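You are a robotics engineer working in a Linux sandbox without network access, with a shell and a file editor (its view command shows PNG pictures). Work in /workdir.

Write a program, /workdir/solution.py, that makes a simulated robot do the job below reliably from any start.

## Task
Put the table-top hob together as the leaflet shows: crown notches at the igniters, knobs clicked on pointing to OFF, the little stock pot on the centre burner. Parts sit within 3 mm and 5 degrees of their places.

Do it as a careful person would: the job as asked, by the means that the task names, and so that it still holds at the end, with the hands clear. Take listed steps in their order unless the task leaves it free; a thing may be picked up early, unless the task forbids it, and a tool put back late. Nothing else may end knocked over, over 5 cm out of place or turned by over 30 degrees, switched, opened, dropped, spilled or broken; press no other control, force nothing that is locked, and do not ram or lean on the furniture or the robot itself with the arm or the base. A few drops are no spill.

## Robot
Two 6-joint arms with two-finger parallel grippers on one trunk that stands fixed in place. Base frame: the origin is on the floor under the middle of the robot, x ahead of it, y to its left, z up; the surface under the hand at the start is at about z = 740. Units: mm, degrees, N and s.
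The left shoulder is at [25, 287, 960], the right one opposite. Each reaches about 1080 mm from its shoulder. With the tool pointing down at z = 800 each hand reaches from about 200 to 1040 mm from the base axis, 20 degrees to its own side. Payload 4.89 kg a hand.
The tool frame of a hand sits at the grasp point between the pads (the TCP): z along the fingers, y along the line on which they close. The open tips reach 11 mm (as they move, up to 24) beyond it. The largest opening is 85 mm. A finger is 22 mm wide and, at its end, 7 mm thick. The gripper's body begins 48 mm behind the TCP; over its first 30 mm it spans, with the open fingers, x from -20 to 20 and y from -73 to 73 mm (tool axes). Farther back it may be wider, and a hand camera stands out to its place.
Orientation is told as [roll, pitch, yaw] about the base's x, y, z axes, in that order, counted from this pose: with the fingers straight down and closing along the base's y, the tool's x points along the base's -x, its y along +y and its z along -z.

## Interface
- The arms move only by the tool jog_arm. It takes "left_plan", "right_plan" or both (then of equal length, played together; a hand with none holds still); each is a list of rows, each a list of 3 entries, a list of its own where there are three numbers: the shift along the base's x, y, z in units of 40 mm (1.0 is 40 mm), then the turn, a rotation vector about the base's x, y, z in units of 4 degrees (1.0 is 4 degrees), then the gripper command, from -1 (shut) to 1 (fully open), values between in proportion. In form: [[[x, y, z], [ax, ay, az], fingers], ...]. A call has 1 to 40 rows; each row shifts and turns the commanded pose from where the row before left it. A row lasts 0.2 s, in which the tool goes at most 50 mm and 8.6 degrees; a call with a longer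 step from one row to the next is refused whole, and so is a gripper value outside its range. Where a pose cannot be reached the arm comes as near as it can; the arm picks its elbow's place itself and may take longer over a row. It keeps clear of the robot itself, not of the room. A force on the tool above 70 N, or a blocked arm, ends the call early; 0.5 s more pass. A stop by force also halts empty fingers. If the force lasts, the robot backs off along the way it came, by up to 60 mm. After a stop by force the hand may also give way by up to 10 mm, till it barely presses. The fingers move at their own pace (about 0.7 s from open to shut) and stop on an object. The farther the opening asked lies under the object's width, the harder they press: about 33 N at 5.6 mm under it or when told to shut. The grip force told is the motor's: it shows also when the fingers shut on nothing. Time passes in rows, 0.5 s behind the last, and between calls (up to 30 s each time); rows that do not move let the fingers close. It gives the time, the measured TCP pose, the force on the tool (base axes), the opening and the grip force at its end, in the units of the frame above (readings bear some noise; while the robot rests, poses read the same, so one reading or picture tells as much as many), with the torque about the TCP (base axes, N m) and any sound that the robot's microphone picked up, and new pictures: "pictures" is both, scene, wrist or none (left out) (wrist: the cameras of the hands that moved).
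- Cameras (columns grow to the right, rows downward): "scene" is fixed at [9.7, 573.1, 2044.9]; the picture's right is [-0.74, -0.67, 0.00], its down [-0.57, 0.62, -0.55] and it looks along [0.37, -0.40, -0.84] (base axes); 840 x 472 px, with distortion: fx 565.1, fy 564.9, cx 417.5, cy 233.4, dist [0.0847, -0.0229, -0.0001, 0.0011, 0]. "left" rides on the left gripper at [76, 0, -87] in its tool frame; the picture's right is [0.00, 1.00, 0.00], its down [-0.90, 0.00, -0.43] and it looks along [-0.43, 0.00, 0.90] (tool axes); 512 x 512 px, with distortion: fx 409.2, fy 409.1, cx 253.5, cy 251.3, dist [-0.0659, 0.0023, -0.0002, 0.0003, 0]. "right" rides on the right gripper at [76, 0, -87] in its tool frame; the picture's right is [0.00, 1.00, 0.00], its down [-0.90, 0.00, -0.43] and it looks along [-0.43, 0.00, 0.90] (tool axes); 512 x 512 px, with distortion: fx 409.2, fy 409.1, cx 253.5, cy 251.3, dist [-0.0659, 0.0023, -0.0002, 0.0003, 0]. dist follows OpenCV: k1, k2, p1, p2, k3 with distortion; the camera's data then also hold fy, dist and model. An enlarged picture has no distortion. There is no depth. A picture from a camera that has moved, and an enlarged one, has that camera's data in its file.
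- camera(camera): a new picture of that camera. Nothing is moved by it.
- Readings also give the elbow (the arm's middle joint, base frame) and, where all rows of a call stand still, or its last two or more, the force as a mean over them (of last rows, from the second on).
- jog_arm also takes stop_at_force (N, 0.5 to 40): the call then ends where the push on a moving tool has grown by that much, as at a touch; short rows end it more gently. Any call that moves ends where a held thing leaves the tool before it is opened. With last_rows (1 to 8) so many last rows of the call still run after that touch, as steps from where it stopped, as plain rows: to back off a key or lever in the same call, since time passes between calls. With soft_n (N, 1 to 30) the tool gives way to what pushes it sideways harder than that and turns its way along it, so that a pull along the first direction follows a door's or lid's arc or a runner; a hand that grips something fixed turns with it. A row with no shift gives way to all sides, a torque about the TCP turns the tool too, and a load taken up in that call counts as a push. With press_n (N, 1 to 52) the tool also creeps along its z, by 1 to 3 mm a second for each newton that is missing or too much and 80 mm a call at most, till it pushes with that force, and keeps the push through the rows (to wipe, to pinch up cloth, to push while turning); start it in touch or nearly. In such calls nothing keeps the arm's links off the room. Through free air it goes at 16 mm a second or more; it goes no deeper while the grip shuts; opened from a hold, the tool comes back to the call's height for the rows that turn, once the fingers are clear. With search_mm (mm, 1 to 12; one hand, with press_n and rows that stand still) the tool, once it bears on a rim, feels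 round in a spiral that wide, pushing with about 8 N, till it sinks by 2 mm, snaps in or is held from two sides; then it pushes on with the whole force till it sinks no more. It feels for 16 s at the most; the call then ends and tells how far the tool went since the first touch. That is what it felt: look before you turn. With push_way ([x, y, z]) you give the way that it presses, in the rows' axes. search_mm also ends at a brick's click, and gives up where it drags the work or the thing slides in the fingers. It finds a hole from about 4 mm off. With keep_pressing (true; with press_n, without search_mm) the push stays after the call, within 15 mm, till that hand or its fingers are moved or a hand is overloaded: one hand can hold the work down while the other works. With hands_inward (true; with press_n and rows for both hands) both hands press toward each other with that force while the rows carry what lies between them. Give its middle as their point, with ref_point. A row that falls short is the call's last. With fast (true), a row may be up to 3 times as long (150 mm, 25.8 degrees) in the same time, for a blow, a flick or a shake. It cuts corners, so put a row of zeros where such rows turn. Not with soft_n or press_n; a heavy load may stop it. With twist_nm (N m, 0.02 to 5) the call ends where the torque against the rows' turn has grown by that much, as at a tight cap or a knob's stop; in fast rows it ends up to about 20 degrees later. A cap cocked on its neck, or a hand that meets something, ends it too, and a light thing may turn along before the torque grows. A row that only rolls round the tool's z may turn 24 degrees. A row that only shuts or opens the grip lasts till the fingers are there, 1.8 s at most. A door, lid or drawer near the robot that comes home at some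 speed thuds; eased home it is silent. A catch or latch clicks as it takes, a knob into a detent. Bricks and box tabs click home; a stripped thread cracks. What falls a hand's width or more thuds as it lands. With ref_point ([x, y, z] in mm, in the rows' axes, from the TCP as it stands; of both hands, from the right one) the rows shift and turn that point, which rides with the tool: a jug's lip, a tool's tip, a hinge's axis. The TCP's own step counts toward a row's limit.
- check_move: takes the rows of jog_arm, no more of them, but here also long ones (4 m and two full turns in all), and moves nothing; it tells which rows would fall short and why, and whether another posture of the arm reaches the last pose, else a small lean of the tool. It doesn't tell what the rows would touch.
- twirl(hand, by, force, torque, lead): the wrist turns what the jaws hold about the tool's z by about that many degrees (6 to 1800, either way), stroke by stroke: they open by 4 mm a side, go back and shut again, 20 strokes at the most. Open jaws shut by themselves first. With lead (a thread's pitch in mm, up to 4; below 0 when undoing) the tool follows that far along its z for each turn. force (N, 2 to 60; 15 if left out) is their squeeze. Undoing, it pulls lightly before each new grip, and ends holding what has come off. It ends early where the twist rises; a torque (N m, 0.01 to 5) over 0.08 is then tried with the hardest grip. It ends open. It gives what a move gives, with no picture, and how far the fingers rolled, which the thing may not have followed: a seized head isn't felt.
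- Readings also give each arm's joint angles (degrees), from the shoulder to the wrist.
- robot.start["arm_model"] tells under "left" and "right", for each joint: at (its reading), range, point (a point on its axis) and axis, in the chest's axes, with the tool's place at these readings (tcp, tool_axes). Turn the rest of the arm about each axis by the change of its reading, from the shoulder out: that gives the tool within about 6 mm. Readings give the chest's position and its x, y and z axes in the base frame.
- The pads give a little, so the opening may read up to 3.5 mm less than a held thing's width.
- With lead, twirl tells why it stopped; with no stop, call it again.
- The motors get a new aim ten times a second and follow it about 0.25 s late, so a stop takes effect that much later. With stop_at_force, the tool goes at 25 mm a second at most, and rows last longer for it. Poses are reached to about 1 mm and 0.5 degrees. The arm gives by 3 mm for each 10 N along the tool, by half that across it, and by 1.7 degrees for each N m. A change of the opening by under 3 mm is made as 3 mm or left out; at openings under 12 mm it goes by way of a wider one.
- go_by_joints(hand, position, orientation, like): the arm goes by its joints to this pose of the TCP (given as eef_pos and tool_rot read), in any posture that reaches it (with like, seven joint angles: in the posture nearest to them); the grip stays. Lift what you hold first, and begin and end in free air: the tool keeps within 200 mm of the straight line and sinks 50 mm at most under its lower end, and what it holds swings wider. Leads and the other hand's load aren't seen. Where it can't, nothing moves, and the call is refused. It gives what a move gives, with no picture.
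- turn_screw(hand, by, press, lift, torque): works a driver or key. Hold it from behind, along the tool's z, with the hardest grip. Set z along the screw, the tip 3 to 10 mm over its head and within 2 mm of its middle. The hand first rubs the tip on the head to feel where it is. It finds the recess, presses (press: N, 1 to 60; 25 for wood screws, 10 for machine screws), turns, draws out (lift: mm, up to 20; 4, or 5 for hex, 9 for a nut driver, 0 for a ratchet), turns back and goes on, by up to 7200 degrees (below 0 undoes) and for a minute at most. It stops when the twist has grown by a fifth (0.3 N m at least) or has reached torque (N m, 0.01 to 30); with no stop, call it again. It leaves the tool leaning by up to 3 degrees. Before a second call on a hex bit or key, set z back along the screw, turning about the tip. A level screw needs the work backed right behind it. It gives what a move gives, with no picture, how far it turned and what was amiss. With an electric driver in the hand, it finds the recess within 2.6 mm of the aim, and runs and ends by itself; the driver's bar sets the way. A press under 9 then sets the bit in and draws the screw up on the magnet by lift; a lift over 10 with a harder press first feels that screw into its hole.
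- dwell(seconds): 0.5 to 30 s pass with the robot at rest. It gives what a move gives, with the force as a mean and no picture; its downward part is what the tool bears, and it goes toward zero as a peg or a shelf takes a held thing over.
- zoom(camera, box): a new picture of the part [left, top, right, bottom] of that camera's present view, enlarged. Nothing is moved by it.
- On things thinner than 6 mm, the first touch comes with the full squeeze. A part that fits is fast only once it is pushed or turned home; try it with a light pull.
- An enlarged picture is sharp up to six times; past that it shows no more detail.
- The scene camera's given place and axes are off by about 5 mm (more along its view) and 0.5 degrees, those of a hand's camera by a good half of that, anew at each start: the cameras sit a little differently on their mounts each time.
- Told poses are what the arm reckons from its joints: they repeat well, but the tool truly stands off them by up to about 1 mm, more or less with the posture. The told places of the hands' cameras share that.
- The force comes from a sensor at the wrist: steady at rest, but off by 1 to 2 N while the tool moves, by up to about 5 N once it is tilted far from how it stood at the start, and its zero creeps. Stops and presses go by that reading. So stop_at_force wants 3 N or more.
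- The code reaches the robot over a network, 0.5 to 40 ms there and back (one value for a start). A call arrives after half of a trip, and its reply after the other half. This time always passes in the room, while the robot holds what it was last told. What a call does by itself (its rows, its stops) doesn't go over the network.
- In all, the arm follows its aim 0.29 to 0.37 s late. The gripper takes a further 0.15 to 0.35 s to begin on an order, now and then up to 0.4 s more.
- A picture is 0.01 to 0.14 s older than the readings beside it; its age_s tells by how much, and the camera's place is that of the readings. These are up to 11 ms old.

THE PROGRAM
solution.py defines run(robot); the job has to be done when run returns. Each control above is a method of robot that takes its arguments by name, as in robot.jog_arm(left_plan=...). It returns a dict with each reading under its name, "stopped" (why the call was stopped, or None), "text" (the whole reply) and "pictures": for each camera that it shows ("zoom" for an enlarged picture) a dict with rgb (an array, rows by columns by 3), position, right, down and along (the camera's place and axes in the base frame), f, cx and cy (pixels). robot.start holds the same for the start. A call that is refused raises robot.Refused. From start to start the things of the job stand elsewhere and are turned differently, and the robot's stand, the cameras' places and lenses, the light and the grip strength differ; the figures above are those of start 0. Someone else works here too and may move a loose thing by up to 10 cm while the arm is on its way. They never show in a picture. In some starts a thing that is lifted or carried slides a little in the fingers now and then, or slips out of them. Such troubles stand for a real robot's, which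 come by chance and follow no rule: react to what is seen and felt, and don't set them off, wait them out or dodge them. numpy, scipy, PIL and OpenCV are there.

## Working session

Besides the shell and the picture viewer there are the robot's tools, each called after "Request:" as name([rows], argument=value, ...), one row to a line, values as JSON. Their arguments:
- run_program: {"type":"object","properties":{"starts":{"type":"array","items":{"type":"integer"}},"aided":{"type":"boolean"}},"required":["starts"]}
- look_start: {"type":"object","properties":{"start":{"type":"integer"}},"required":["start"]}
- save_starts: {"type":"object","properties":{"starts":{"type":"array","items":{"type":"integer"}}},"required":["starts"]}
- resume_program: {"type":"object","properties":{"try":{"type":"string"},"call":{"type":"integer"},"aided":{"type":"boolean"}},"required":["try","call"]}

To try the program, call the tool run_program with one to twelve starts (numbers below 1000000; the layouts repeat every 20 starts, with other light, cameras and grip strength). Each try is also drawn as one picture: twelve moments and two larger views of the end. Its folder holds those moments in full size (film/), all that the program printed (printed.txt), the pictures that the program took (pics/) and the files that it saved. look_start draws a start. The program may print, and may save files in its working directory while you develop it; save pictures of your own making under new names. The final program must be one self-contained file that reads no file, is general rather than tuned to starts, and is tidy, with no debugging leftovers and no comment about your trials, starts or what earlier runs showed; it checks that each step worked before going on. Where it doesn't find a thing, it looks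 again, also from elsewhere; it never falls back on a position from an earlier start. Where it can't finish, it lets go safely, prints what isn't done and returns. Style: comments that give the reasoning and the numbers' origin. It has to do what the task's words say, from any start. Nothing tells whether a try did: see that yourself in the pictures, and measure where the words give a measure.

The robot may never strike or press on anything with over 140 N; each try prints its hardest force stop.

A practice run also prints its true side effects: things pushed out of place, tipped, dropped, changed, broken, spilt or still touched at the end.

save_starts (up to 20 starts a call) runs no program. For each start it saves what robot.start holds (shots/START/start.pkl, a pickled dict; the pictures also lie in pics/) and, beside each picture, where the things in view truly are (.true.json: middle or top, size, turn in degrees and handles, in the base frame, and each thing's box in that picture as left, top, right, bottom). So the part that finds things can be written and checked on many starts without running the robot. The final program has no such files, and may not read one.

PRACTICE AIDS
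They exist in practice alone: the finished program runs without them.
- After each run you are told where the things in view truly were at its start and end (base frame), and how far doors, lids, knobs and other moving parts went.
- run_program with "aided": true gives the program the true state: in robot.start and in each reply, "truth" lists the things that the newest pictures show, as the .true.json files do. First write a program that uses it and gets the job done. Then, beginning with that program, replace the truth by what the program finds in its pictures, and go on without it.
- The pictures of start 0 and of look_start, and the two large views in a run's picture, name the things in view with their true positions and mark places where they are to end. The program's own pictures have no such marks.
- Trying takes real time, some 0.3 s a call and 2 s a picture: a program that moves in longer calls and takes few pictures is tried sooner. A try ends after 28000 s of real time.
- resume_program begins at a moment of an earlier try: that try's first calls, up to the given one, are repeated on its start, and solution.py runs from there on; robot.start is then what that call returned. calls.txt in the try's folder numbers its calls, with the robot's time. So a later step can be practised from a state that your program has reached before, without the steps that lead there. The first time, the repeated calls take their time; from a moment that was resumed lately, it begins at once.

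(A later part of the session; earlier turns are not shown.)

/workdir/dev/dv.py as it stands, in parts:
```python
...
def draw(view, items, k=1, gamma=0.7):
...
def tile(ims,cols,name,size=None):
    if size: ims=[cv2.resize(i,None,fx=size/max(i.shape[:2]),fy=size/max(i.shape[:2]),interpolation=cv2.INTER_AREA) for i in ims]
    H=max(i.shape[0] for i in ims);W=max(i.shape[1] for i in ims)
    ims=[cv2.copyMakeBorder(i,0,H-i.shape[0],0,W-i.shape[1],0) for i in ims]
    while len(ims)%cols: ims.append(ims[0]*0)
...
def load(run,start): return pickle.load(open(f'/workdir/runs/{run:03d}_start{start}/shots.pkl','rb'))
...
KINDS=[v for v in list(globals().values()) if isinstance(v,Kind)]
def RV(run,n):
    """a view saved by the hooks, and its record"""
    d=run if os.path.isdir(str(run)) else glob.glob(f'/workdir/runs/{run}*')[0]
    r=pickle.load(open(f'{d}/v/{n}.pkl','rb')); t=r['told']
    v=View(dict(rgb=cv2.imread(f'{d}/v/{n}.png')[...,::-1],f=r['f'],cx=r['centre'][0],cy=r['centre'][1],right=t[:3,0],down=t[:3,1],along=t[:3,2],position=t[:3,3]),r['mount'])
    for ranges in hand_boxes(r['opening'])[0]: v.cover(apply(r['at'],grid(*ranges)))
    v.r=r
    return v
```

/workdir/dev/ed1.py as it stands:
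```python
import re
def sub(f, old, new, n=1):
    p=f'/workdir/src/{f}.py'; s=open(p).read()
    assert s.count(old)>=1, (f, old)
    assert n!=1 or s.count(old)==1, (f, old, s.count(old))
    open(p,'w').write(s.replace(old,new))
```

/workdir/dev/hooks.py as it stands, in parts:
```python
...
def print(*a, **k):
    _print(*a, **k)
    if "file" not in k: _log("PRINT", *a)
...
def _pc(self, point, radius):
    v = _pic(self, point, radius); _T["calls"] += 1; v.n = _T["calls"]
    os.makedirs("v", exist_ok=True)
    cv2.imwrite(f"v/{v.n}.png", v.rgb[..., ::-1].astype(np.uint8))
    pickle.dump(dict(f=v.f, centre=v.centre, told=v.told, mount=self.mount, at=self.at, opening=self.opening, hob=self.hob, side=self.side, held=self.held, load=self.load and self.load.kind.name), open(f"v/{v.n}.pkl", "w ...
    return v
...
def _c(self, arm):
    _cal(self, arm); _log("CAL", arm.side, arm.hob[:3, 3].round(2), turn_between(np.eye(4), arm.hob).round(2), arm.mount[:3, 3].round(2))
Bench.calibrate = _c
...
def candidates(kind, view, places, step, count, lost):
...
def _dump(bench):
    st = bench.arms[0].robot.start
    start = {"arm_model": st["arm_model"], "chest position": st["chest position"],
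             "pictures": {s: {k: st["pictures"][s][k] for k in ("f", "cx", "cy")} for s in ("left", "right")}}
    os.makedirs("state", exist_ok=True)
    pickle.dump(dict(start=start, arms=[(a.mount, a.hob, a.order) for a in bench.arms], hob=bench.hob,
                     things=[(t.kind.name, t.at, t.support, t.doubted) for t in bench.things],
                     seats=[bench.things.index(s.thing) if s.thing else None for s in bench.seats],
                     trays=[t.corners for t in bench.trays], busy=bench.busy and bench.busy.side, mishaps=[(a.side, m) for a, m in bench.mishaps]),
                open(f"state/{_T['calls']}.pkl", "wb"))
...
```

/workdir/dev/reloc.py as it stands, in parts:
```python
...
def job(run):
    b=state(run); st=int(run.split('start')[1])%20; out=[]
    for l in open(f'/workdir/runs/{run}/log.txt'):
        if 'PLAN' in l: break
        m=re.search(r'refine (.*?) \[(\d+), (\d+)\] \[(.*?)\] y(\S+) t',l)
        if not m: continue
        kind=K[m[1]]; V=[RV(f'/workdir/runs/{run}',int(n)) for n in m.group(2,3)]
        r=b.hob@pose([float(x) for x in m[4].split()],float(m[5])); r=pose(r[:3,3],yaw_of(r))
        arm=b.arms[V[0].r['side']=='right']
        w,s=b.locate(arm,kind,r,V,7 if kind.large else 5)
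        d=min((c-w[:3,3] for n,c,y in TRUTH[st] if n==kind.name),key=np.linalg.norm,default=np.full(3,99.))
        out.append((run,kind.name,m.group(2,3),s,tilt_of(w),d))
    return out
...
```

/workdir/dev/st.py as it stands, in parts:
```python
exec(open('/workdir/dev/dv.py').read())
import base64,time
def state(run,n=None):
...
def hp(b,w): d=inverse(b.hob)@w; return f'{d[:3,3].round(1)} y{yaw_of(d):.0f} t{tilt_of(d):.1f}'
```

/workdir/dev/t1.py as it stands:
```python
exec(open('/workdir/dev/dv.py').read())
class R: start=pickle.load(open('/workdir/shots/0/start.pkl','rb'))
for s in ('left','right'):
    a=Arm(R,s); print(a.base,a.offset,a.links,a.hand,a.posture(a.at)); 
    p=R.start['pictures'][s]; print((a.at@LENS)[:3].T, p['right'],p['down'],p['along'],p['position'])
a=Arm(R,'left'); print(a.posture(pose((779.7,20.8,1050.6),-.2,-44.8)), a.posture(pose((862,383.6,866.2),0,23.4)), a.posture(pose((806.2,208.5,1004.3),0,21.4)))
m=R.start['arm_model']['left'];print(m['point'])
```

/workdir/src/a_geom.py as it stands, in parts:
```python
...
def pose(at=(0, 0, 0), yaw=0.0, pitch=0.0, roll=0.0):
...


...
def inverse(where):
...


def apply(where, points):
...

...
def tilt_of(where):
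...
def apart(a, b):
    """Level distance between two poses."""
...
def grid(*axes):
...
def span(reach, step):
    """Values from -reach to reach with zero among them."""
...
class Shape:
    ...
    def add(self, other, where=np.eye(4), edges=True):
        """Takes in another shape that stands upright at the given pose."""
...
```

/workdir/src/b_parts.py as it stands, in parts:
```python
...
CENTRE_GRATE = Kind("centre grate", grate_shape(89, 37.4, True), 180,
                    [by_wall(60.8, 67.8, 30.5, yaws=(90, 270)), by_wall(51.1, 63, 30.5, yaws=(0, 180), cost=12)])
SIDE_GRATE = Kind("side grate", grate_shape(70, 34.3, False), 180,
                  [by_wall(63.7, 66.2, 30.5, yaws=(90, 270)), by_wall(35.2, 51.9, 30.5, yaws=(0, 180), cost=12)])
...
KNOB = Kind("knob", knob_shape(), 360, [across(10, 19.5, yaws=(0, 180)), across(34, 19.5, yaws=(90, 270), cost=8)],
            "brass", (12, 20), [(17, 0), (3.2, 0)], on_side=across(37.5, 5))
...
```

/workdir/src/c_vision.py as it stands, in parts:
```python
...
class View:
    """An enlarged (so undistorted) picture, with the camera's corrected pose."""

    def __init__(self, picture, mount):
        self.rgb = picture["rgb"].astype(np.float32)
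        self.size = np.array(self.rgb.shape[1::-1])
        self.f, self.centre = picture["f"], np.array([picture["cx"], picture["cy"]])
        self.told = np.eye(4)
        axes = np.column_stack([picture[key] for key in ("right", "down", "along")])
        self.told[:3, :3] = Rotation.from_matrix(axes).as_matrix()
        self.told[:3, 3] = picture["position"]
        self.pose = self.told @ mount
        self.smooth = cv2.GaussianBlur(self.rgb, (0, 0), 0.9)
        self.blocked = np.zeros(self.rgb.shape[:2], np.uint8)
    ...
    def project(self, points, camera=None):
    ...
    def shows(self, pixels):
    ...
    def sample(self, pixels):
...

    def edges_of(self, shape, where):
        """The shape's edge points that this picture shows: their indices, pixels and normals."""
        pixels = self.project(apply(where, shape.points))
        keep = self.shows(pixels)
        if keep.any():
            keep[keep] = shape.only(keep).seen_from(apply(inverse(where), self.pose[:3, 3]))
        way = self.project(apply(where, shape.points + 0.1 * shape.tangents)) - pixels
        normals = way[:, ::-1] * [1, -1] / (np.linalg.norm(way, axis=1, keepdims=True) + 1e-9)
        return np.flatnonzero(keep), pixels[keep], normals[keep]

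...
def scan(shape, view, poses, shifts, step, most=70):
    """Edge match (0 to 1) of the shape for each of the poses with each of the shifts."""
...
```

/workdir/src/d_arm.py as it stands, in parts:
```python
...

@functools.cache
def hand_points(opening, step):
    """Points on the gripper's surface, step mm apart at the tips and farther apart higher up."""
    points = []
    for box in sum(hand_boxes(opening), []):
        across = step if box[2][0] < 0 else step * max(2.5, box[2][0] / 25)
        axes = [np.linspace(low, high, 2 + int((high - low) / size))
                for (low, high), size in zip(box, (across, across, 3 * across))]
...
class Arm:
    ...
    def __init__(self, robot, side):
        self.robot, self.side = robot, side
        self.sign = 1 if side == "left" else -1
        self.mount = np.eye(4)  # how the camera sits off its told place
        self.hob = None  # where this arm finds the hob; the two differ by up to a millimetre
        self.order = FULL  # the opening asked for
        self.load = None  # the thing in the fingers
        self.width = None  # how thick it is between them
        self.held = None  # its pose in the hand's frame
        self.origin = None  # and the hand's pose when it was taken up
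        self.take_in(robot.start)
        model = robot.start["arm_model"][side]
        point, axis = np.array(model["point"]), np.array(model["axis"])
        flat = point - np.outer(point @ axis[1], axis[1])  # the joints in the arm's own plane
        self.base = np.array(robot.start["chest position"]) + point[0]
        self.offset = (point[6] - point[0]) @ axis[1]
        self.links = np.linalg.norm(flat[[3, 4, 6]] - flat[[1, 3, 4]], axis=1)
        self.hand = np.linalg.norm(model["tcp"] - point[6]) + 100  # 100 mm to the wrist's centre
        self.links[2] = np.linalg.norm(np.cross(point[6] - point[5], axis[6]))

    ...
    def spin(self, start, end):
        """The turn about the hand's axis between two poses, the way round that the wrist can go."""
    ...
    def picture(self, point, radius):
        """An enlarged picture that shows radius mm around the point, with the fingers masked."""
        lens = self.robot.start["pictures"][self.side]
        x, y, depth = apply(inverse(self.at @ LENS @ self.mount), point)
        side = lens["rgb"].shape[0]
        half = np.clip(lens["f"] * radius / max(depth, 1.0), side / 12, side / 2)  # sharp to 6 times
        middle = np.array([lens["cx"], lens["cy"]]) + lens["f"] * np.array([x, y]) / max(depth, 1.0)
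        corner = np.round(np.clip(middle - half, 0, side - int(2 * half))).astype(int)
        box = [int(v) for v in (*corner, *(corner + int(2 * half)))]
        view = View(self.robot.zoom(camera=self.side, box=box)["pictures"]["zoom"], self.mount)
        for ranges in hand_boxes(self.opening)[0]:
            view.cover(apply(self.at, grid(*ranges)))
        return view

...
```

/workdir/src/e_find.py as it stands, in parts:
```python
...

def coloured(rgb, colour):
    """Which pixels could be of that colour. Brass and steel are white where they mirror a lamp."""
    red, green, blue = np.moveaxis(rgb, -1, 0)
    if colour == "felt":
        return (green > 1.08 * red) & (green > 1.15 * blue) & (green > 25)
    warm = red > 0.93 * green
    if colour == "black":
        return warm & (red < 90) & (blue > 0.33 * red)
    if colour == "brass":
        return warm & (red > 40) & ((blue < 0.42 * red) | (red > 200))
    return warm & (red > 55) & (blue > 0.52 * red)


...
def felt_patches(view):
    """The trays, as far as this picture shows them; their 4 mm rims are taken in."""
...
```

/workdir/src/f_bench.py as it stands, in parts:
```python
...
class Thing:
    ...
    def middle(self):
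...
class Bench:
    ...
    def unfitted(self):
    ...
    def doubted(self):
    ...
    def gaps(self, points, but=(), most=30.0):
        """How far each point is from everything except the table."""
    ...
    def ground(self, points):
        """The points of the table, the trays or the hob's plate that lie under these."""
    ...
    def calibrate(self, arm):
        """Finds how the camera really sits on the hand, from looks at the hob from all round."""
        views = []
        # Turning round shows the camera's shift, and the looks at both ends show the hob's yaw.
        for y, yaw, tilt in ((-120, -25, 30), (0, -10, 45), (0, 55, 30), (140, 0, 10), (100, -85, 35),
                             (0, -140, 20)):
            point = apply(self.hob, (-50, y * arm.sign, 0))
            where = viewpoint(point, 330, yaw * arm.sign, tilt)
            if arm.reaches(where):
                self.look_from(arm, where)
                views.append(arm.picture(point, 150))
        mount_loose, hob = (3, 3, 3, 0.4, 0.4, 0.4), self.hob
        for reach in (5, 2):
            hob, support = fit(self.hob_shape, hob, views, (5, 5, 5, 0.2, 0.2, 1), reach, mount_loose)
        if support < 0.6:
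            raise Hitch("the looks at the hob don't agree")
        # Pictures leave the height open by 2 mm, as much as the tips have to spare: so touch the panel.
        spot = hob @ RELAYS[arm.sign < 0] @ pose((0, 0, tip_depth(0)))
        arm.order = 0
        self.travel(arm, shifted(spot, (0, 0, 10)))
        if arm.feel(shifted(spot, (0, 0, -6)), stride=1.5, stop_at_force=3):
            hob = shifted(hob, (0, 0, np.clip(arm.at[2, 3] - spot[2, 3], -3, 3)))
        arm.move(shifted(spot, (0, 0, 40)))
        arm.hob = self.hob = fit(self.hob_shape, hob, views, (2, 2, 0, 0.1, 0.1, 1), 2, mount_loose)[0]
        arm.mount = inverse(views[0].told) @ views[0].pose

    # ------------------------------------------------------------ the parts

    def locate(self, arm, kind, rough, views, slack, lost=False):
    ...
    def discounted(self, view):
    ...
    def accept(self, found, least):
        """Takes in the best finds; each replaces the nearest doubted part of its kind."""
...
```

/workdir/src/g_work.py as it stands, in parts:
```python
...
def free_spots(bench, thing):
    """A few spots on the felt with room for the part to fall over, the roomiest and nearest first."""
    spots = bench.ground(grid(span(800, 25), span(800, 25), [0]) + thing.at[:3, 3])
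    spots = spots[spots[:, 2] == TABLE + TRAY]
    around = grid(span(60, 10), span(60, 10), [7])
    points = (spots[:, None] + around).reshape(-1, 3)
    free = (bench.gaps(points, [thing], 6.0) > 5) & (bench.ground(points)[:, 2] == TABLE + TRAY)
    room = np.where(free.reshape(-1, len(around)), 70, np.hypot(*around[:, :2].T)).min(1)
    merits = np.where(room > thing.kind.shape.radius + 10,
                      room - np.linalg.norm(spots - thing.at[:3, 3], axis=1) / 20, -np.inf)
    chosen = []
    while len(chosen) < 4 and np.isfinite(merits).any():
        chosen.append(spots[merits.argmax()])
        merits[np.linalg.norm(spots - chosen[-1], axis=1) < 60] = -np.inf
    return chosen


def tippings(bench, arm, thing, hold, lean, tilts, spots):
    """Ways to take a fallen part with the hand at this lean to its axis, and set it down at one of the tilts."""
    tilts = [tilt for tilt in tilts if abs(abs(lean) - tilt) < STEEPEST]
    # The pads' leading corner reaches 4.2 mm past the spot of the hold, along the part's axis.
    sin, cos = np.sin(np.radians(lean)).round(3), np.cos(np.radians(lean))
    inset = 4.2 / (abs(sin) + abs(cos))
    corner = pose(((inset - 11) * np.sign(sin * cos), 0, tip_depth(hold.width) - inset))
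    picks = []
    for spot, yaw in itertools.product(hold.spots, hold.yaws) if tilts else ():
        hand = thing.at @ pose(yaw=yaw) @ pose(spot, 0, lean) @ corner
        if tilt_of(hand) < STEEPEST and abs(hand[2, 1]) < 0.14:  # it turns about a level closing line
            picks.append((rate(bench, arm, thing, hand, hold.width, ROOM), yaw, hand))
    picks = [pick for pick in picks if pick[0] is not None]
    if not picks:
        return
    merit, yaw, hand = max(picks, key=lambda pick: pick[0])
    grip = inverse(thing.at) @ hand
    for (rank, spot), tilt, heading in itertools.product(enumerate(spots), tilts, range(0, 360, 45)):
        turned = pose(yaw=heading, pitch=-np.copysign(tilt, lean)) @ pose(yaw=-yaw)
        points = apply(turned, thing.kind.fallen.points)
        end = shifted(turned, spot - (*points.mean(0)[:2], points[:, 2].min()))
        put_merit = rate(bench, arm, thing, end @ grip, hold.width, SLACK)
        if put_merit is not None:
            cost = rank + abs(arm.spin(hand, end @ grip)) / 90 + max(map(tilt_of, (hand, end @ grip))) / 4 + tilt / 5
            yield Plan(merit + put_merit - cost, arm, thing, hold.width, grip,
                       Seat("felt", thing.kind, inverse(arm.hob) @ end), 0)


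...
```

```bash
cd /workdir; grep -v "cand\|refine" runs/026_start48/log.txt | cut -c1-220 | head -40
```

```text
[0 0s] SURVEY [-141. -262.   54.] (150.0, 420, 0) ['knob']
[9 1367s]   FOUND knob [-106.   -303.45  -36.84] y-30.0 t90.0 s0.61
[9 1367s] TIP knob right [-106.   -303.45  -36.84] y-30.0 t90.0 hand [ -86.09 -315.9   -26.17] y-30.9 t38.0 -> [218.69 -31.67 -49.95] y90.1 t12.0 hand [218.68 -37.22 -24.76] y90.1 t40.0 merit 5.2 cpu 9.0
[11 1410s]   jog right 7 {'stop_at_force': 10} [ -55.59 -336.48   21.55] y-30.8 t38.2 F [-1.0, 1.2, 0.9] w 49.1 []
[12 1413s]   jog right 13 {'stop_at_force': 6} [ -78.88 -320.51  -15.47] y-30.7 t38.2 F [-0.6, 1.1, 0.8] w 49.1 []
[13 1415s]   jog right 7 {'stop_at_force': 6} [ -86.07 -315.82  -26.47] y-30.6 t37.9 F [-0.9, 1.2, 1.2] w 49.1 []
[14 1416s]   jog right 2 {} [ -86.07 -315.92  -26.47] y-31.0 t37.9 F [-0.8, 1.1, 1.1] w 35.5 []
[15 1424s]   jog right 30 {} [217.2  -39.87  93.62] y89.2 t40.1 F [0.3, 0.6, 1.2] w 0.0 ['heard: thud', 'stopped in row 29 (right hand): the held thing left the tool; the commanded pose is now the measured one']
[16 1425s]   jog right 2 {} [217.2  -39.67  93.72] y89.1 t40.1 F [-0.2, 0.2, 1.2] w 6.0 []
[17 1427s] PRINT right knob: stopped in row 29 (right hand): the held thing left the tool; the commanded pose is now the measured one
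[17 1427s] SURVEY [217. -32.  83.] (150.0, 420, 0) ['knob']
[26 1436s]   FOUND knob [150.2  -83.39 -54.25] y-80.0 t0.1 s0.78
[26 1436s] PLAN right knob -> right knob right [150.2  -83.39 -54.25] y-80.0 t0.1 grip [ 0.    0.   42.66] y90.0 t0.0 turn 0 merit 10.2 cpu 0.2
[28 1467s]   fit take [28] [150.   -83.21 -54.35] y-79.8 t0.2 d [-0.21 -0.17 -0.1 ] [ 0.1 -0.2  0.2] s0.76
[29 1470s]   jog right 13 {'stop_at_force': 6} [149.53 -83.35   2.55] y10.1 t0.3 F [0.4, 0.2, 0.7] w 45.2 []
[30 1472s]   jog right 7 {'stop_at_force': 6} [149.65 -83.24 -12.45] y10.6 t0.4 F [0.4, -0.1, 0.8] w 45.2 []
[31 1474s]   jog right 2 {} [149.65 -83.34 -12.25] y10.6 t0.4 F [0.5, -0.5, 0.9] w 34.0 []
[33 1476s]   fit <genexpr> [33] [150.44 -83.55 -23.41] y-80.3 t0.2 d [ 0.51 -0.23  0.84] [-0.   0.  -0.5] s0.72
[33 1476s]   fit <genexpr> [33] [150.44 -83.51 -23.41] y-80.3 t0.1 d [ 0.48 -0.22  0.84] [ 0.   0.1 -0.5] s0.73
[33 1476s]   held [  0.32  -0.22 -41.26] y-90.9 t0.4 moved [-0.23 -0.51  0.84] [ 0.   0.  -0.5]
[33 1476s]   route [array([150., -84., -23.]), array([-145., -156.,   37.])]
[35 1484s]   jog right 8 {'stop_at_force': 10} [-145.75 -156.19   78.08] y90.6 t0.2 F [0.6, 0.1, 0.0] w 34.0 []
[36 1484s]   fit <genexpr> [36] [-145.5  -156.77   35.82] y-1.8 t0.2 d [ 0.   -0.76 -1.  ] [ 0.   0.  -1.5] s0.35
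[36 1484s]   fit <genexpr> [36] [-145.89 -156.71   32.95] y-0.7 t0.3 d [-0.42  1.29 -2.88] [-0.2 -0.4 -0.3] s0.70
[36 1484s]   held [ -0.36   0.19 -45.13] y-91.3 t0.3 moved [-0.69  0.4  -3.87] [-0.4  0.2 -0.3]
[37 1484s]   fit sight_seat [37] [-145.08 -167.75    9.17] y0.0 t0.0 d [-0.08 -0.75  0.17] [ 0. -0.  0.] s0.48
[39 1486s]   jog right 5 {'stop_at_force': 6} [-144.33 -167.39   73.98] y91.3 t0.2 F [0.0, 0.4, 0.0] w 34.0 []
[40 1488s]   jog right 5 {'stop_at_force': 6} [-145.43 -167.79   65.88] y91.3 t0.2 F [0.6, 0.2, 0.1] w 34.0 []
[40 1488s]   goal [-144.72 -167.29   54.29] y91.3 t0.3 now off [-0.7  -0.49 11.59] [-0.1 -0.3  0. ]
[41 1490s]   jog right 11 {'stop_at_force': 4} [-144.62 -167.39   56.08] y91.2 t0.4 F [0.3, 0.7, 0.9] w 34.0 ["stopped in row 9 (right hand): the force on the tool changed by as much as was asked; the commanded pose now 
[42 1494s]   jog right 15 {'stop_at_force': 30} [-144.81 -166.79   49.88] y91.2 t0.1 F [-0.6, 0.5, 0.9] w 34.0 ['heard: snap', "stopped in row 15 (right hand): the force on the tool changed by as much as was asked; the c
[43 1496s]   jog right 27 {'stop_at_force': 4} [-144.91 -166.79   49.88] y91.2 t0.1 F [-0.5, 0.0, -0.3] w 34.0 ["stopped in row 5 (right hand): the force on the tool changed by as much as was asked; the commanded pose no
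[43 1496s]   SUNK right knob off [-0.2   0.51 -4.41] [ 0.1 -0.1 -0.1]
[44 1497s]   jog right 2 {} [-144.91 -166.79   49.78] y91.3 t0.2 F [0.1, 0.0, 0.3] w 40.0 []
[49 1508s] RESULT right knob [ 0.19 -0.15  0.59] y1.3 t0.1 s0.72 None
```

```bash
cd /workdir && cat > /tmp/ed8.py <<'EOF'
exec(open('/workdir/dev/ed1.py').read())
f='g_work'
sub(f, "for (rank, spot), tilt, heading in itertools.product(enumerate(spots), tilts, range(0, 360, 45)):", "for spot, tilt, heading in itertools.product(spots, tilts, range(0, 360, 45)):")
sub(f, '''            cost = rank + abs(arm.spin(hand, end @ grip)) / 90 + max(map(tilt_of, (hand, end @ grip))) / 4 + tilt / 5
''', '''            cost = apart(thing.at, end) / 25 + abs(arm.spin(hand, end @ grip)) / 90
            cost += max(tilt_of(hand), tilt_of(end @ grip)) / 4 + tilt / 5
''')
sub(f, "room - np.linalg.norm(spots - thing.at[:3, 3], axis=1) / 20", "room - np.linalg.norm(spots - thing.at[:3, 3], axis=1) / 10")
EOF
python3 /tmp/ed8.py; OMP_NUM_THREADS=1 python3 /tmp/t1.py | grep "'"; for r in 53 54; do grep -n "INJECTED\|PRINT\|SURVEY" runs/022_start$r/log.txt | cut -c1-150 | grep -A6 "INJECTED.*grate" | tail -12; done; grep -h "grate" runs/022_start5[34]/printed.txt | head
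```

```text
   ('right', '[ -85.3 -315.2  -27.5] y-33 t38.4', '->', '[267.7 -51.9 -49.9] y150 t12.0', '[263.7 -48.  -24.7] y-45 t40.0', np.float64(-11.43086753435598)) 8.819325923919678
   ('right', '[ 79.5 -45.6  25.1] y0 t0.2', '->', '[   5.2 -345.7  -43. ] y-121 t179.7', '[   5.2 -345.7  -31. ] y0 t0.3', np.float64(-37.43905883871352)) 5.3906261920928955
   ('right', '[ 79.7 -28.   26.6] y16 t10.7', '->', '[  77.4 -354.4  -41.6] y-50 t177.6', '[  81.5 -354.4  -29.4] y0 t9.6', np.float64(-35.0024762591011)) 4.772698640823364
450:[446 740s] INJECTED side grate [ 98.81 179.66  42.04] y0.0 t0.4
453:[449 751s] PRINT left grate: injected: the held thing left the tool
454:[449 751s] SURVEY [ 98. 180.  63.] (150.0, 420, (0, 15, 30, 45), 0)
464:[459 766s] SURVEY [  0. 400. -54.] (220, 420, (0,), 0)
467:[464 778s] SURVEY [250. 400. -54.] (220, 420, (0,), 0)
470:[469 788s] SURVEY [240. 100. -54.] (220, 420, (0,), 0)
473:[474 798s] SURVEY [ 260. -300.  -54.] (220, 420, (0,), 0)
439:[448 773s] INJECTED centre grate [109.18 -77.5   51.57] y1.8 t0.9
442:[451 783s] PRINT middle grate: injected: the held thing left the tool
443:[451 783s] SURVEY [110. -78.  74.] (150.0, 420, (0, 15, 30, 45), 0)
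453:[461 799s] SURVEY [ -0. 400. -54.] (220, 420, (0,), 0)
456:[466 811s] SURVEY [250. 400. -54.] (220, 420, (0,), 0)
459:[471 821s] SURVEY [240. 100. -54.] (220, 420, (0,), 0)
462:[476 832s] SURVEY [ 260. -300.  -54.] (220, 420, (0,), 0)
left grate: injected: the held thing left the tool
left grate: it isn't where it was
left grate: it isn't where it was
left grate: it isn't where it was
left grate: it isn't where it was
left grate: it isn't where it was
left grate: it isn't where it was
left grate: it isn't where it was
Not done: left grate, middle grate, right grate, left bezel, middle bezel, right bezel, left knob, middle knob, right knob, pot
middle grate: injected: the held thing left the tool
```

```bash
cd /workdir && cat > /tmp/t4.py <<'EOF'
exec(open('/workdir/dev/st.py').read())
ims=[]
for run,n,kind in (('022_start53',449,SIDE_GRATE),('022_start54',451,CENTRE_GRATE)):
    b=state(run,n)
    vn=min(int(os.path.basename(f)[:-4]) for f in glob.glob(f'/workdir/runs/{run}/v/*.pkl') if int(os.path.basename(f)[:-4])>n)
    wide=b.discounted(RV(f'/workdir/runs/{run}',vn)); lost=b.doubted()[0]
    places=b.places(lost.middle(),150,5); places=np.vstack([places+(0,0,r) for r in (0,15,30,45)])
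    t=time.time(); C=candidates(kind,wide,places,5,4,lost); print(run,time.time()-t)
    for c in C: print('  ',hp(b,c), scan(kind.shape,wide,[c],np.zeros((1,3)),5))
    ims.append(draw(wide,[(kind.shape,C[0])],1))
tile(ims,2,'/tmp/o.png',750)
b=state('022_start48',727)
th=Thing(KNOB,b.hob@pose((-106,-303.4,-36.8),-30,90),1,b.hob); b.accept([th],0)
print([apply(inverse(b.hob),s).round() for s in free_spots(b,th)], [(t.kind.name,hp(b,t.at)) for t in b.unfitted()])
EOF
OMP_NUM_THREADS=1 python3 /tmp/t4.py
```

```text
022_start53 5.195336818695068
   [143.6 184.9 -24. ] y0 t19.9 [[0.92]]
   [218.8  40.  -38.7] y0 t0.1 [[0.68]]
   [218.6 200.  -23.8] y5 t10.1 [[0.58]]
   [228.5 330.  -17.8] y0 t0.1 [[0.44]]
022_start54 4.996904134750366
   [134.8 -92.5  -8.7] y7 t19.9 [[0.83]]
   [219.6   7.8 -23.4] y2 t20.1 [[0.42]]
   [219.7 -77.2 -23.6] y-3 t20.0 [[0.43]]
   [129.6   2.7 -62.5] y92 t0.1 [[0.43]]
[array([219., -28., -53.]), array([219.,  47., -53.]), array([219., 122., -53.]), array([193., 197., -53.])] [('pot', '[ 265.8 -410.4  -63.2] y172 t0.1'), ('knob', '[-106.  -303.4  -36.8] y-30 t90.0')]
```

View /tmp/o.png

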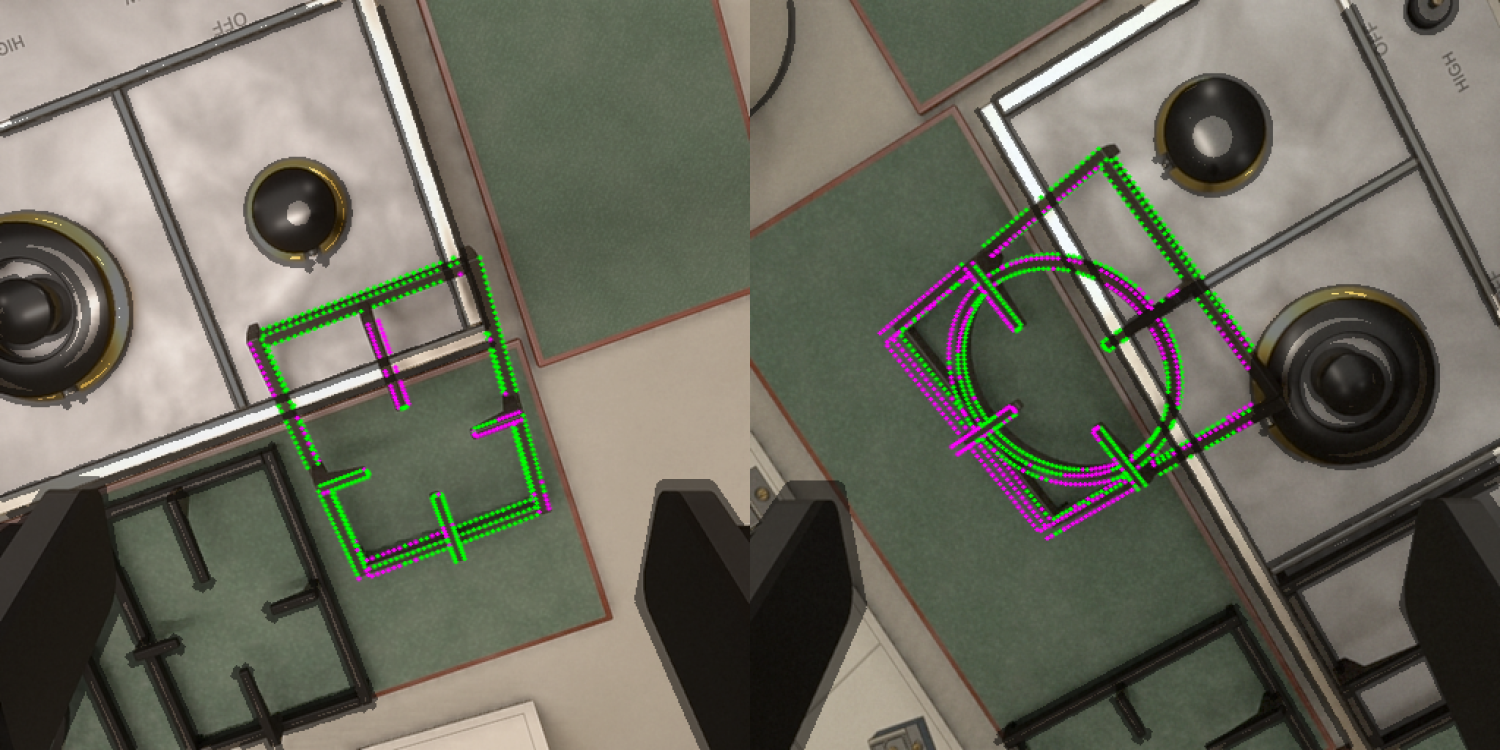

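```bash
cd /workdir && cat > /tmp/t5.py <<'EOF'
exec(open('/workdir/dev/st.py').read())
b=state('022_start48',727)
S=pickle.load(open('/workdir/runs/022_start48/state/727.pkl','rb'))
for c in S['trays']: p=apply(inverse(b.hob),np.c_[c,np.full(len(c),749)]); print(p.min(0).round(),p.max(0).round(),len(c))
P=apply(b.hob,grid([0],np.arange(-500,-250,25),[-50])); print(b.ground(P)[:,2], b.gaps(b.ground(P)+(0,0,7),(),6.0))
print([(t.kind.name,hp(b,t.at)) for t in b.unfitted()])
EOF
OMP_NUM_THREADS=1 python3 /tmp/t5.py
```

```text
[-174.  283.  -54.] [147. 456. -54.] 11
[201. 175. -53.] [341. 271. -53.] 15
[-95. 283. -54.] [148. 457. -54.] 9
[131.  89. -54.] [304. 272. -53.] 14
[131.  93. -54.] [343. 271. -53.] 11
[140. -46. -54.] [335.  90. -53.] 12
[132. -94. -54.] [344. -49. -53.] 12
[154. -38. -54.] [297.  83. -53.] 13
[137.  89. -54.] [276. 267. -53.] 16
[-174.  284.  -54.] [147. 455. -54.] 13
[-160.  306.  -54.] [124. 457. -54.] 10
[-175.  283.  -54.] [148. 457. -54.] 11
[203. 184. -53.] [319. 273. -53.] 9
[130. 182. -54.] [204. 271. -53.] 8
[ 45. 283. -54.] [149. 456. -54.] 8
[131.  93. -54.] [344. 248. -53.] 11
[225. -96. -53.] [344. -51. -53.] 14
[141. -49. -54.] [338.  90. -53.] 13
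[ 242. -161.  -53.] [ 339. -100.  -53.] 10
[131. -96. -54.] [252. -51. -53.] 10
[140.  88. -54.] [228. 231. -53.] 11
[-142.  284.  -54.] [116. 428. -54.] 11
[-98. 372. -54.] [104. 457. -54.] 10
[150. -48. -54.] [341.  87. -53.] 14
[131.  89. -54.] [343. 272. -53.] 12
[-81. 283. -54.] [148. 372. -54.] 9
[740. 740. 740. 740. 740. 740. 740. 740. 740. 740.] [6. 6. 6. 6. 6. 6. 6. 6. 6. 6.]
[('pot', '[ 265.8 -410.4  -63.2] y172 t0.1'), ('knob', '[-136.9 -262.2   39.3] y-30 t16.5')]
```

```bash
cd /workdir && grep -n "SURVEY" runs/022_start48/log.txt | head -8; cat > /tmp/t6.py <<'EOF'
exec(open('/workdir/dev/st.py').read())
# felt colour statistics across all runs: wide view of each survey
for d in sorted(glob.glob('/workdir/runs/02[12]_*')):
    L=open(d+'/log.txt').read().split('\n'); out=[]
    ns=sorted(int(os.path.basename(f)[:-4]) for f in glob.glob(d+'/v/*.pkl'))
    for l in L:
        if 'PLAN' in l: break
        m=re.match(r'\[(\d+) .*SURVEY \[(.*?)\]',l)
        if not m: continue
        c=[float(x) for x in m[2].split()]
        if c[0]>100 or abs(c[1])>500 or abs(c[1])<300: continue
        n=min(k for k in ns if k>int(m[1])); v=RV(d,n)
        P=apply(v.r['hob'],grid(span(100,10),np.sign(c[1])*np.arange(300,450,10),[-54])); px=v.project(P); px=px[v.shows(px)]
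        rgb=np.median(v.sample(px[None])[0],0)
        out.append(f"{v.r['side'][0]} n{n} {rgb.round()} g/r {rgb[1]/rgb[0]:.2f} g/b {rgb[1]/rgb[2]:.2f} patches {len(felt_patches(v))}")
    print(os.path.basename(d),' | '.join(out))
EOF
OMP_NUM_THREADS=1 python3 /tmp/t6.py
```

```text
14:[36 74s] SURVEY [  0. 400. -54.] (220, 420, (0,), 0)
53:[74 89s] SURVEY [250. 400. -54.] (220, 420, (0,), 0)
75:[97 106s] SURVEY [240. 100. -54.] (220, 420, (0,), 0)
93:[116 123s] SURVEY [ 260. -300.  -54.] (220, 420, (0,), 0)
118:[140 142s] SURVEY [ -20. -430.  -54.] (220, 420, (0,), 0)
142:[159 156s] SURVEY [  0. 130.   9.] (220, 420, (0,), 0)
145:[165 172s] SURVEY [  -0. -130.    9.] (220, 420, (0,), 0)
148:[171 187s] SURVEY [  0. 650. -54.] (220, 420, (0,), 0)
021_start10 l n39 [57. 62. 48.] g/r 1.10 g/b 1.31 patches 1 | r n150 [61. 68. 51.] g/r 1.11 g/b 1.34 patches 1 | l n203 [55. 61. 46.] g/r 1.11 g/b 1.33 patches 3 | r n221 [62. 69. 51.] g/r 1.12 g/b 1.35 patches 1
021_start12 l n39 [52. 58. 42.] g/r 1.12 g/b 1.37 patches 2 | r n142 [54. 61. 44.] g/r 1.12 g/b 1.39 patches 1 | l n194 [48. 54. 39.] g/r 1.12 g/b 1.40 patches 1 | r n210 [52. 58. 41.] g/r 1.13 g/b 1.41 patches 1
021_start13 l n39 [47. 55. 41.] g/r 1.17 g/b 1.33 patches 1 | r n130 [60. 72. 56.] g/r 1.19 g/b 1.28 patches 1
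021_start15 l n39 [51. 56. 42.] g/r 1.12 g/b 1.34 patches 1 | r n144 [57. 66. 49.] g/r 1.15 g/b 1.35 patches 1
021_start16 l n39 [47. 54. 40.] g/r 1.15 g/b 1.35 patches 1 | r n148 [53. 61. 44.] g/r 1.14 g/b 1.37 patches 1
021_start17 l n39 [50. 58. 42.] g/r 1.17 g/b 1.37 patches 1 | r n150 [63. 75. 57.] g/r 1.19 g/b 1.32 patches 1 | l n204 [50. 58. 43.] g/r 1.16 g/b 1.36 patches 1 | r n222 [63. 75. 56.] g/r 1.19 g/b 1.33 patches 1
021_start18 l n39 [55. 64. 49.] g/r 1.17 g/b 1.32 patches 2 | r n148 [59. 71. 55.] g/r 1.21 g/b 1.30 patches 1
021_start19 l n39 [52. 58. 42.] g/r 1.11 g/b 1.36 patches 1 | r n142 [52. 60. 42.] g/r 1.13 g/b 1.41 patches 1
021_start4 l n39 [53. 62. 46.] g/r 1.15 g/b 1.35 patches 1 | r n148 [57. 63. 45.] g/r 1.10 g/b 1.39 patches 1
021_start5 l n39 [57. 67. 51.] g/r 1.18 g/b 1.32 patches 2 | r n146 [46. 50. 35.] g/r 1.08 g/b 1.44 patches 2
021_start7 l n39 [52. 57. 41.] g/r 1.10 g/b 1.39 patches 1 | r n150 [61. 69. 50.] g/r 1.14 g/b 1.39 patches 1
021_start9 l n39 [52. 55. 39.] g/r 1.08 g/b 1.43 patches 1 | r n152 [59. 67. 49.] g/r 1.13 g/b 1.38 patches 1
022_start40 l n39 [51. 61. 47.] g/r 1.19 g/b 1.30 patches 1 | r n144 [58. 71. 54.] g/r 1.22 g/b 1.31 patches 1
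022_start41 l n39 [50. 57. 41.] g/r 1.14 g/b 1.39 patches 1 | r n140 [58. 66. 48.] g/r 1.14 g/b 1.37 patches 1
022_start42 l n39 [46. 51. 36.] g/r 1.10 g/b 1.39 patches 1 | r n142 [54. 61. 45.] g/r 1.14 g/b 1.35 patches 1
022_start43 l n39 [46. 52. 38.] g/r 1.13 g/b 1.36 patches 1 | r n140 [59. 64. 47.] g/r 1.09 g/b 1.38 patches 1
022_start44 l n39 [48. 50. 36.] g/r 1.05 g/b 1.40 patches 0 | r n142 [59. 66. 45.] g/r 1.12 g/b 1.46 patches 1
022_start46 l n39 [47. 55. 41.] g/r 1.17 g/b 1.34 patches 1 | r n142 [62. 68. 49.] g/r 1.09 g/b 1.40 patches 1
022_start48 l n39 [52. 58. 41.] g/r 1.11 g/b 1.41 patches 1 | r n142 [84. 90. 63.] g/r 1.07 g/b 1.42 patches 0 | l n196 [59. 66. 47.] g/r 1.13 g/b 1.40 patches 1 | r n205 [78. 84. 58.] g/r 1.07 g/b 1.43 patches 0
022_start51 l n39 [55. 61. 45.] g/r 1.11 g/b 1.36 patches 1 | r n140 [51. 60. 45.] g/r 1.18 g/b 1.34 patches 1
022_start53 l n39 [61. 69. 52.] g/r 1.12 g/b 1.34 patches 1 | r n138 [86. 95. 74.] g/r 1.11 g/b 1.29 patches 1
022_start54 l n39 [41. 50. 36.] g/r 1.20 g/b 1.36 patches 1 | r n138 [50. 57. 40.] g/r 1.15 g/b 1.41 patches 1
```

```bash
cd /workdir && cat > /tmp/t7.py <<'EOF'
exec(open('/workdir/dev/st.py').read())
rows=[]
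for d in sorted(glob.glob('/workdir/runs/02[12]_*')):
    L=open(d+'/log.txt').read().split('\n'); out=[]
    ns=sorted(int(os.path.basename(f)[:-4]) for f in glob.glob(d+'/v/*.pkl'))
    b=state(os.path.basename(d),36) if os.path.exists(d+'/state/36.pkl') else state(os.path.basename(d))
    grey={}
    for side in ('left','right'):
        V=[RV(d,n) for n in ns if 3<n<36]; V=[v for v in V if v.r['side']==side]
        P=apply(b.hob,grid(span(90,10),span(230,10),[0]))
        cols=np.vstack([v.sample(v.project(P)[v.shows(v.project(P))][None])[0] for v in V])
        grey[side]=np.median(cols/cols[:,1:2],0), np.median(cols[:,1])
    done=set()
    for l in L:
        if 'PLAN' in l: break
        m=re.match(r'\[(\d+) .*SURVEY \[(.*?)\]',l)
        if not m: continue
        c=[float(x) for x in m[2].split()]
        if c[0]>100 or abs(c[1])>500 or abs(c[1])<300: continue
        n=min(k for k in ns if k>int(m[1])); v=RV(d,n); s=v.r['side']
        if s in done: continue
        done.add(s)
        def col(ys,z):
            px=v.project(apply(b.hob,grid(span(100,10),np.sign(c[1])*ys,[z]))); px=px[v.shows(px)]
            return np.median(v.sample(px[None])[0],0)
        felt,table=col(np.arange(300,450,10),-54),col(np.arange(470,520,10),-63)
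        rows.append(np.r_[grey[s][0][[0,2]],grey[s][1],(felt/felt[1])[[0,2]],felt[1],(table/table[1])[[0,2]],table[1]])
R=np.array(rows); np.set_printoptions(precision=3)
print('plate r/g b/g G',R[:,:3].min(0),np.median(R[:,:3],0),R[:,:3].max(0))
for nm,k in (('felt',3),('table',6)):
    print(nm,'raw',R[:,k:k+3].min(0),R[:,k:k+3].max(0)); Q=R[:,k:k+3]/R[:,:3]*np.median(R[:,:3],0); print(nm,'bal',Q.min(0),np.median(Q,0),Q.max(0))
EOF
OMP_NUM_THREADS=1 python3 /tmp/t7.py
```

```text
plate r/g b/g G [ 1.054  0.842 87.6  ] [  1.12    0.899 109.019] [  1.21    0.939 144.794]
felt raw [ 0.822  0.687 49.399] [ 0.949  0.783 94.867]
felt bal [ 0.863  0.722 49.219] [ 0.884  0.735 61.729] [ 0.903  0.75  75.38 ]
table raw [ 1.072  0.578 69.438] [  1.325   0.872 142.373]
table bal [ 1.126  0.586 83.267] [  1.142   0.836 106.678] [  1.29    0.847 124.354]
```

```bash
cd /workdir && cat > /tmp/ed9.py <<'EOF'
exec(open('/workdir/dev/ed1.py').read())
sub('c_vision', '''    """An enlarged (so undistorted) picture, with the camera's corrected pose."""

    def __init__(self, picture, mount):
        self.rgb = picture["rgb"].astype(np.float32)
''', '''    """An enlarged (so undistorted) picture, with the camera's pose and colours corrected."""

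    def __init__(self, picture, mount, gains):
        self.rgb = (picture["rgb"] * gains).astype(np.float32)
''')
sub('c_vision', '''    def edges_of(self''', '''    def colours(self, points):
        """The colours at those of the points that the picture shows."""
        pixels = self.project(points)
        return self.sample(pixels[None])[0][self.shows(pixels)]

    def edges_of(self''')
sub('d_arm', '''        self.hob = None  # where''', '''        self.gains = np.ones(3)  # and what takes out its colour cast
        self.hob = None  # where''')
sub('d_arm', '''["zoom"], self.mount)''', '''["zoom"], self.mount, self.gains)''')
sub('e_find', '''

def coloured(rgb, colour):''', '''
STEEL = np.array([122.0, 109.0, 98.0])  # the hob's plate in a middling camera; pictures are scaled to this


def coloured(rgb, colour):''')
sub('e_find', "(green > 1.08 * red)", "(green > 1.05 * red)")
sub('e_find', "(red > 200)", "(red > 180)")
sub('f_bench', '''        arm.mount = inverse(views[0].told) @ views[0].pose
''', '''        arm.mount = inverse(views[0].told) @ views[0].pose
        plate = apply(arm.hob, grid(span(90, 10), span(230, 10), [0]))
        arm.gains = STEEL / np.median(np.vstack([view.colours(plate) for view in views]), 0)
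''')
p='/workdir/dev/hooks.py'; s=open(p).read()
s=s.replace("v.rgb[..., ::-1].astype(np.uint8))","np.round(v.rgb / self.gains)[..., ::-1].astype(np.uint8))").replace("dict(f=v.f, centre","dict(gains=self.gains, f=v.f, centre")
s=s.replace("hob=bench.hob,\n","hob=bench.hob, gains=[a.gains for a in bench.arms],\n").replace("arm.mount[:3, 3].round(2))","arm.mount[:3, 3].round(2), arm.gains)")
open(p,'w').write(s)
p='/workdir/dev/resume.py'; s=open(p).read()
s=s.replace("    K = {","    for a, g in zip(b.arms, S.get('gains', [])): a.gains = g\n    K = {")
open(p,'w').write(s)
p='/workdir/dev/dv.py'; s=open(p).read()
s=s.replace("def RV(run,n):","""@functools.cache
def GAINS(d,side):
    ns=[int(os.path.basename(f)[:-4]) for f in glob.glob(d+'/v/*.pkl')]
    V=[v for v in (RV(d,n,np.ones(3)) for n in ns if 3<n<36) if v.r['side']==side]
    hob=pickle.load(open(glob.glob(d+'/state/*.pkl')[0],'rb'))['hob']
    return STEEL/np.median(np.vstack([v.colours(apply(hob,grid(span(90,10),span(230,10),[0]))) for v in V]),0)
def RV(run,n,gains=None):""").replace("position=t[:3,3]),r['mount'])","position=t[:3,3]),r['mount'],gains if gains is not None else r['gains'] if 'gains' in r else GAINS(d,r['side']))")
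open(p,'w').write(s)
p='/workdir/dev/reloc.py'; s=open(p).read()
s=s.replace("7 if kind.large else 5)","5)")
open(p,'w').write(s)
EOF
python3 /tmp/ed9.py; OMP_NUM_THREADS=1 python3 /tmp/t6.py | cut -c1-130; OMP_NUM_THREADS=1 python3 dev/reloc.py /tmp/r.pkl 021 022
```

```text
021_start10 l n39 [49. 55. 41.] g/r 1.13 g/b 1.35 patches 1 | r n150 [60. 68. 50.] g/r 1.13 g/b 1.35 patches 1 | l n203 [47. 54. 4
021_start12 l n39 [56. 61. 45.] g/r 1.10 g/b 1.35 patches 2 | r n142 [58. 66. 48.] g/r 1.14 g/b 1.37 patches 1 | l n194 [52. 57. 4
021_start13 l n39 [44. 50. 37.] g/r 1.14 g/b 1.36 patches 1 | r n130 [60. 69. 52.] g/r 1.15 g/b 1.33 patches 1
021_start15 l n39 [56. 64. 47.] g/r 1.14 g/b 1.35 patches 1 | r n144 [61. 70. 51.] g/r 1.15 g/b 1.36 patches 1
021_start16 l n39 [50. 56. 42.] g/r 1.13 g/b 1.35 patches 1 | r n148 [58. 66. 48.] g/r 1.13 g/b 1.36 patches 1
021_start17 l n39 [52. 60. 44.] g/r 1.14 g/b 1.36 patches 1 | r n150 [67. 75. 57.] g/r 1.13 g/b 1.33 patches 1 | l n204 [53. 60. 4
021_start18 l n39 [51. 58. 43.] g/r 1.13 g/b 1.36 patches 2 | r n148 [59. 68. 51.] g/r 1.15 g/b 1.34 patches 1
021_start19 l n39 [49. 56. 41.] g/r 1.14 g/b 1.36 patches 1 | r n142 [59. 67. 48.] g/r 1.14 g/b 1.38 patches 1
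021_start4 l n39 [53. 61. 45.] g/r 1.14 g/b 1.35 patches 1 | r n148 [60. 68. 50.] g/r 1.13 g/b 1.35 patches 1
021_start5 l n39 [48. 54. 40.] g/r 1.12 g/b 1.36 patches 1 | r n146 [56. 62. 45.] g/r 1.12 g/b 1.38 patches 1
021_start7 l n39 [47. 53. 39.] g/r 1.12 g/b 1.37 patches 1 | r n150 [56. 64. 47.] g/r 1.13 g/b 1.36 patches 1
021_start9 l n39 [54. 60. 44.] g/r 1.12 g/b 1.36 patches 1 | r n152 [58. 65. 48.] g/r 1.13 g/b 1.35 patches 1
022_start40 l n39 [50. 57. 42.] g/r 1.13 g/b 1.35 patches 1 | r n144 [59. 67. 50.] g/r 1.15 g/b 1.34 patches 1
022_start41 l n39 [50. 56. 41.] g/r 1.12 g/b 1.37 patches 1 | r n140 [54. 62. 46.] g/r 1.13 g/b 1.35 patches 1
022_start42 l n39 [49. 56. 41.] g/r 1.13 g/b 1.36 patches 1 | r n142 [58. 66. 49.] g/r 1.15 g/b 1.36 patches 1
022_start43 l n39 [48. 54. 40.] g/r 1.15 g/b 1.37 patches 1 | r n140 [61. 69. 50.] g/r 1.12 g/b 1.38 patches 1
022_start44 l n39 [52. 59. 43.] g/r 1.14 g/b 1.37 patches 1 | r n142 [58. 66. 48.] g/r 1.13 g/b 1.36 patches 1
022_start46 l n39 [51. 58. 42.] g/r 1.13 g/b 1.36 patches 1 | r n142 [63. 70. 51.] g/r 1.11 g/b 1.36 patches 1
022_start48 l n39 [44. 49. 36.] g/r 1.12 g/b 1.37 patches 1 | r n142 [63. 71. 53.] g/r 1.12 g/b 1.35 patches 1 | l n196 [49. 56. 4
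022_start51 l n39 [52. 58. 44.] g/r 1.13 g/b 1.34 patches 1 | r n140 [58. 66. 48.] g/r 1.14 g/b 1.37 patches 1
022_start53 l n39 [53. 59. 44.] g/r 1.11 g/b 1.35 patches 1 | r n138 [65. 71. 53.] g/r 1.11 g/b 1.34 patches 1
022_start54 l n39 [47. 55. 40.] g/r 1.16 g/b 1.36 patches 1 | r n138 [53. 61. 45.] g/r 1.15 g/b 1.37 patches 1
big crown      n 22 true min 0.58 med 0.71 tilted 0 err rms [0.6  0.77 0.63] | false n0 top []
medium crown   n 22 true min 0.57 med 0.78 tilted 0 err rms [0.58 0.71 0.49] | false n11 top [0.23 0.23 0.23 0.23]
small crown    n 22 true min 0.49 med 0.81 tilted 0 err rms [0.63 0.78 0.66] | false n22 top [0.27 0.26 0.24 0.22]
inner crown    n 23 true min 0.46 med 0.55 tilted 0 err rms [0.78 0.97 0.66] | false n0 top []
ring cover     n 22 true min 0.57 med 0.66 tilted 0 err rms [0.63 0.99 0.6 ] | false n0 top []
inner cover    n 25 true min 0.46 med 0.67 tilted 0 err rms [0.75 1.31 0.55] | false n10 top [0.21 0.19 0.13 0.09]
medium cover   n 24 true min 0.46 med 0.64 tilted 0 err rms [0.82 0.74 1.01] | false n72 top [0.23 0.22 0.21 0.19]
small cover    n 22 true min 0.50 med 0.68 tilted 0 err rms [0.71 0.75 1.08] | false n72 top [0.3  0.3  0.29 0.26]
centre grate   n 22 true min 0.70 med 0.78 tilted 0 err rms [0.68 0.79 0.62] | false n66 top [0.41 0.39 0.38 0.38]
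side grate     n 44 true min 0.63 med 0.77 tilted 1 err rms [0.72 1.02 1.06] | false n66 top [0.45 0.44 0.44 0.43]
bezel          n 71 true min 0.38 med 0.59 tilted 2 err rms [0.79 0.83 0.79] | false n270 top [0.36 0.3  0.27 0.25]
pot            n 22 true min 0.60 med 0.69 tilted 0 err rms [0.55 0.85 0.81] | false n66 top [0.3  0.29 0.28 0.25]
```

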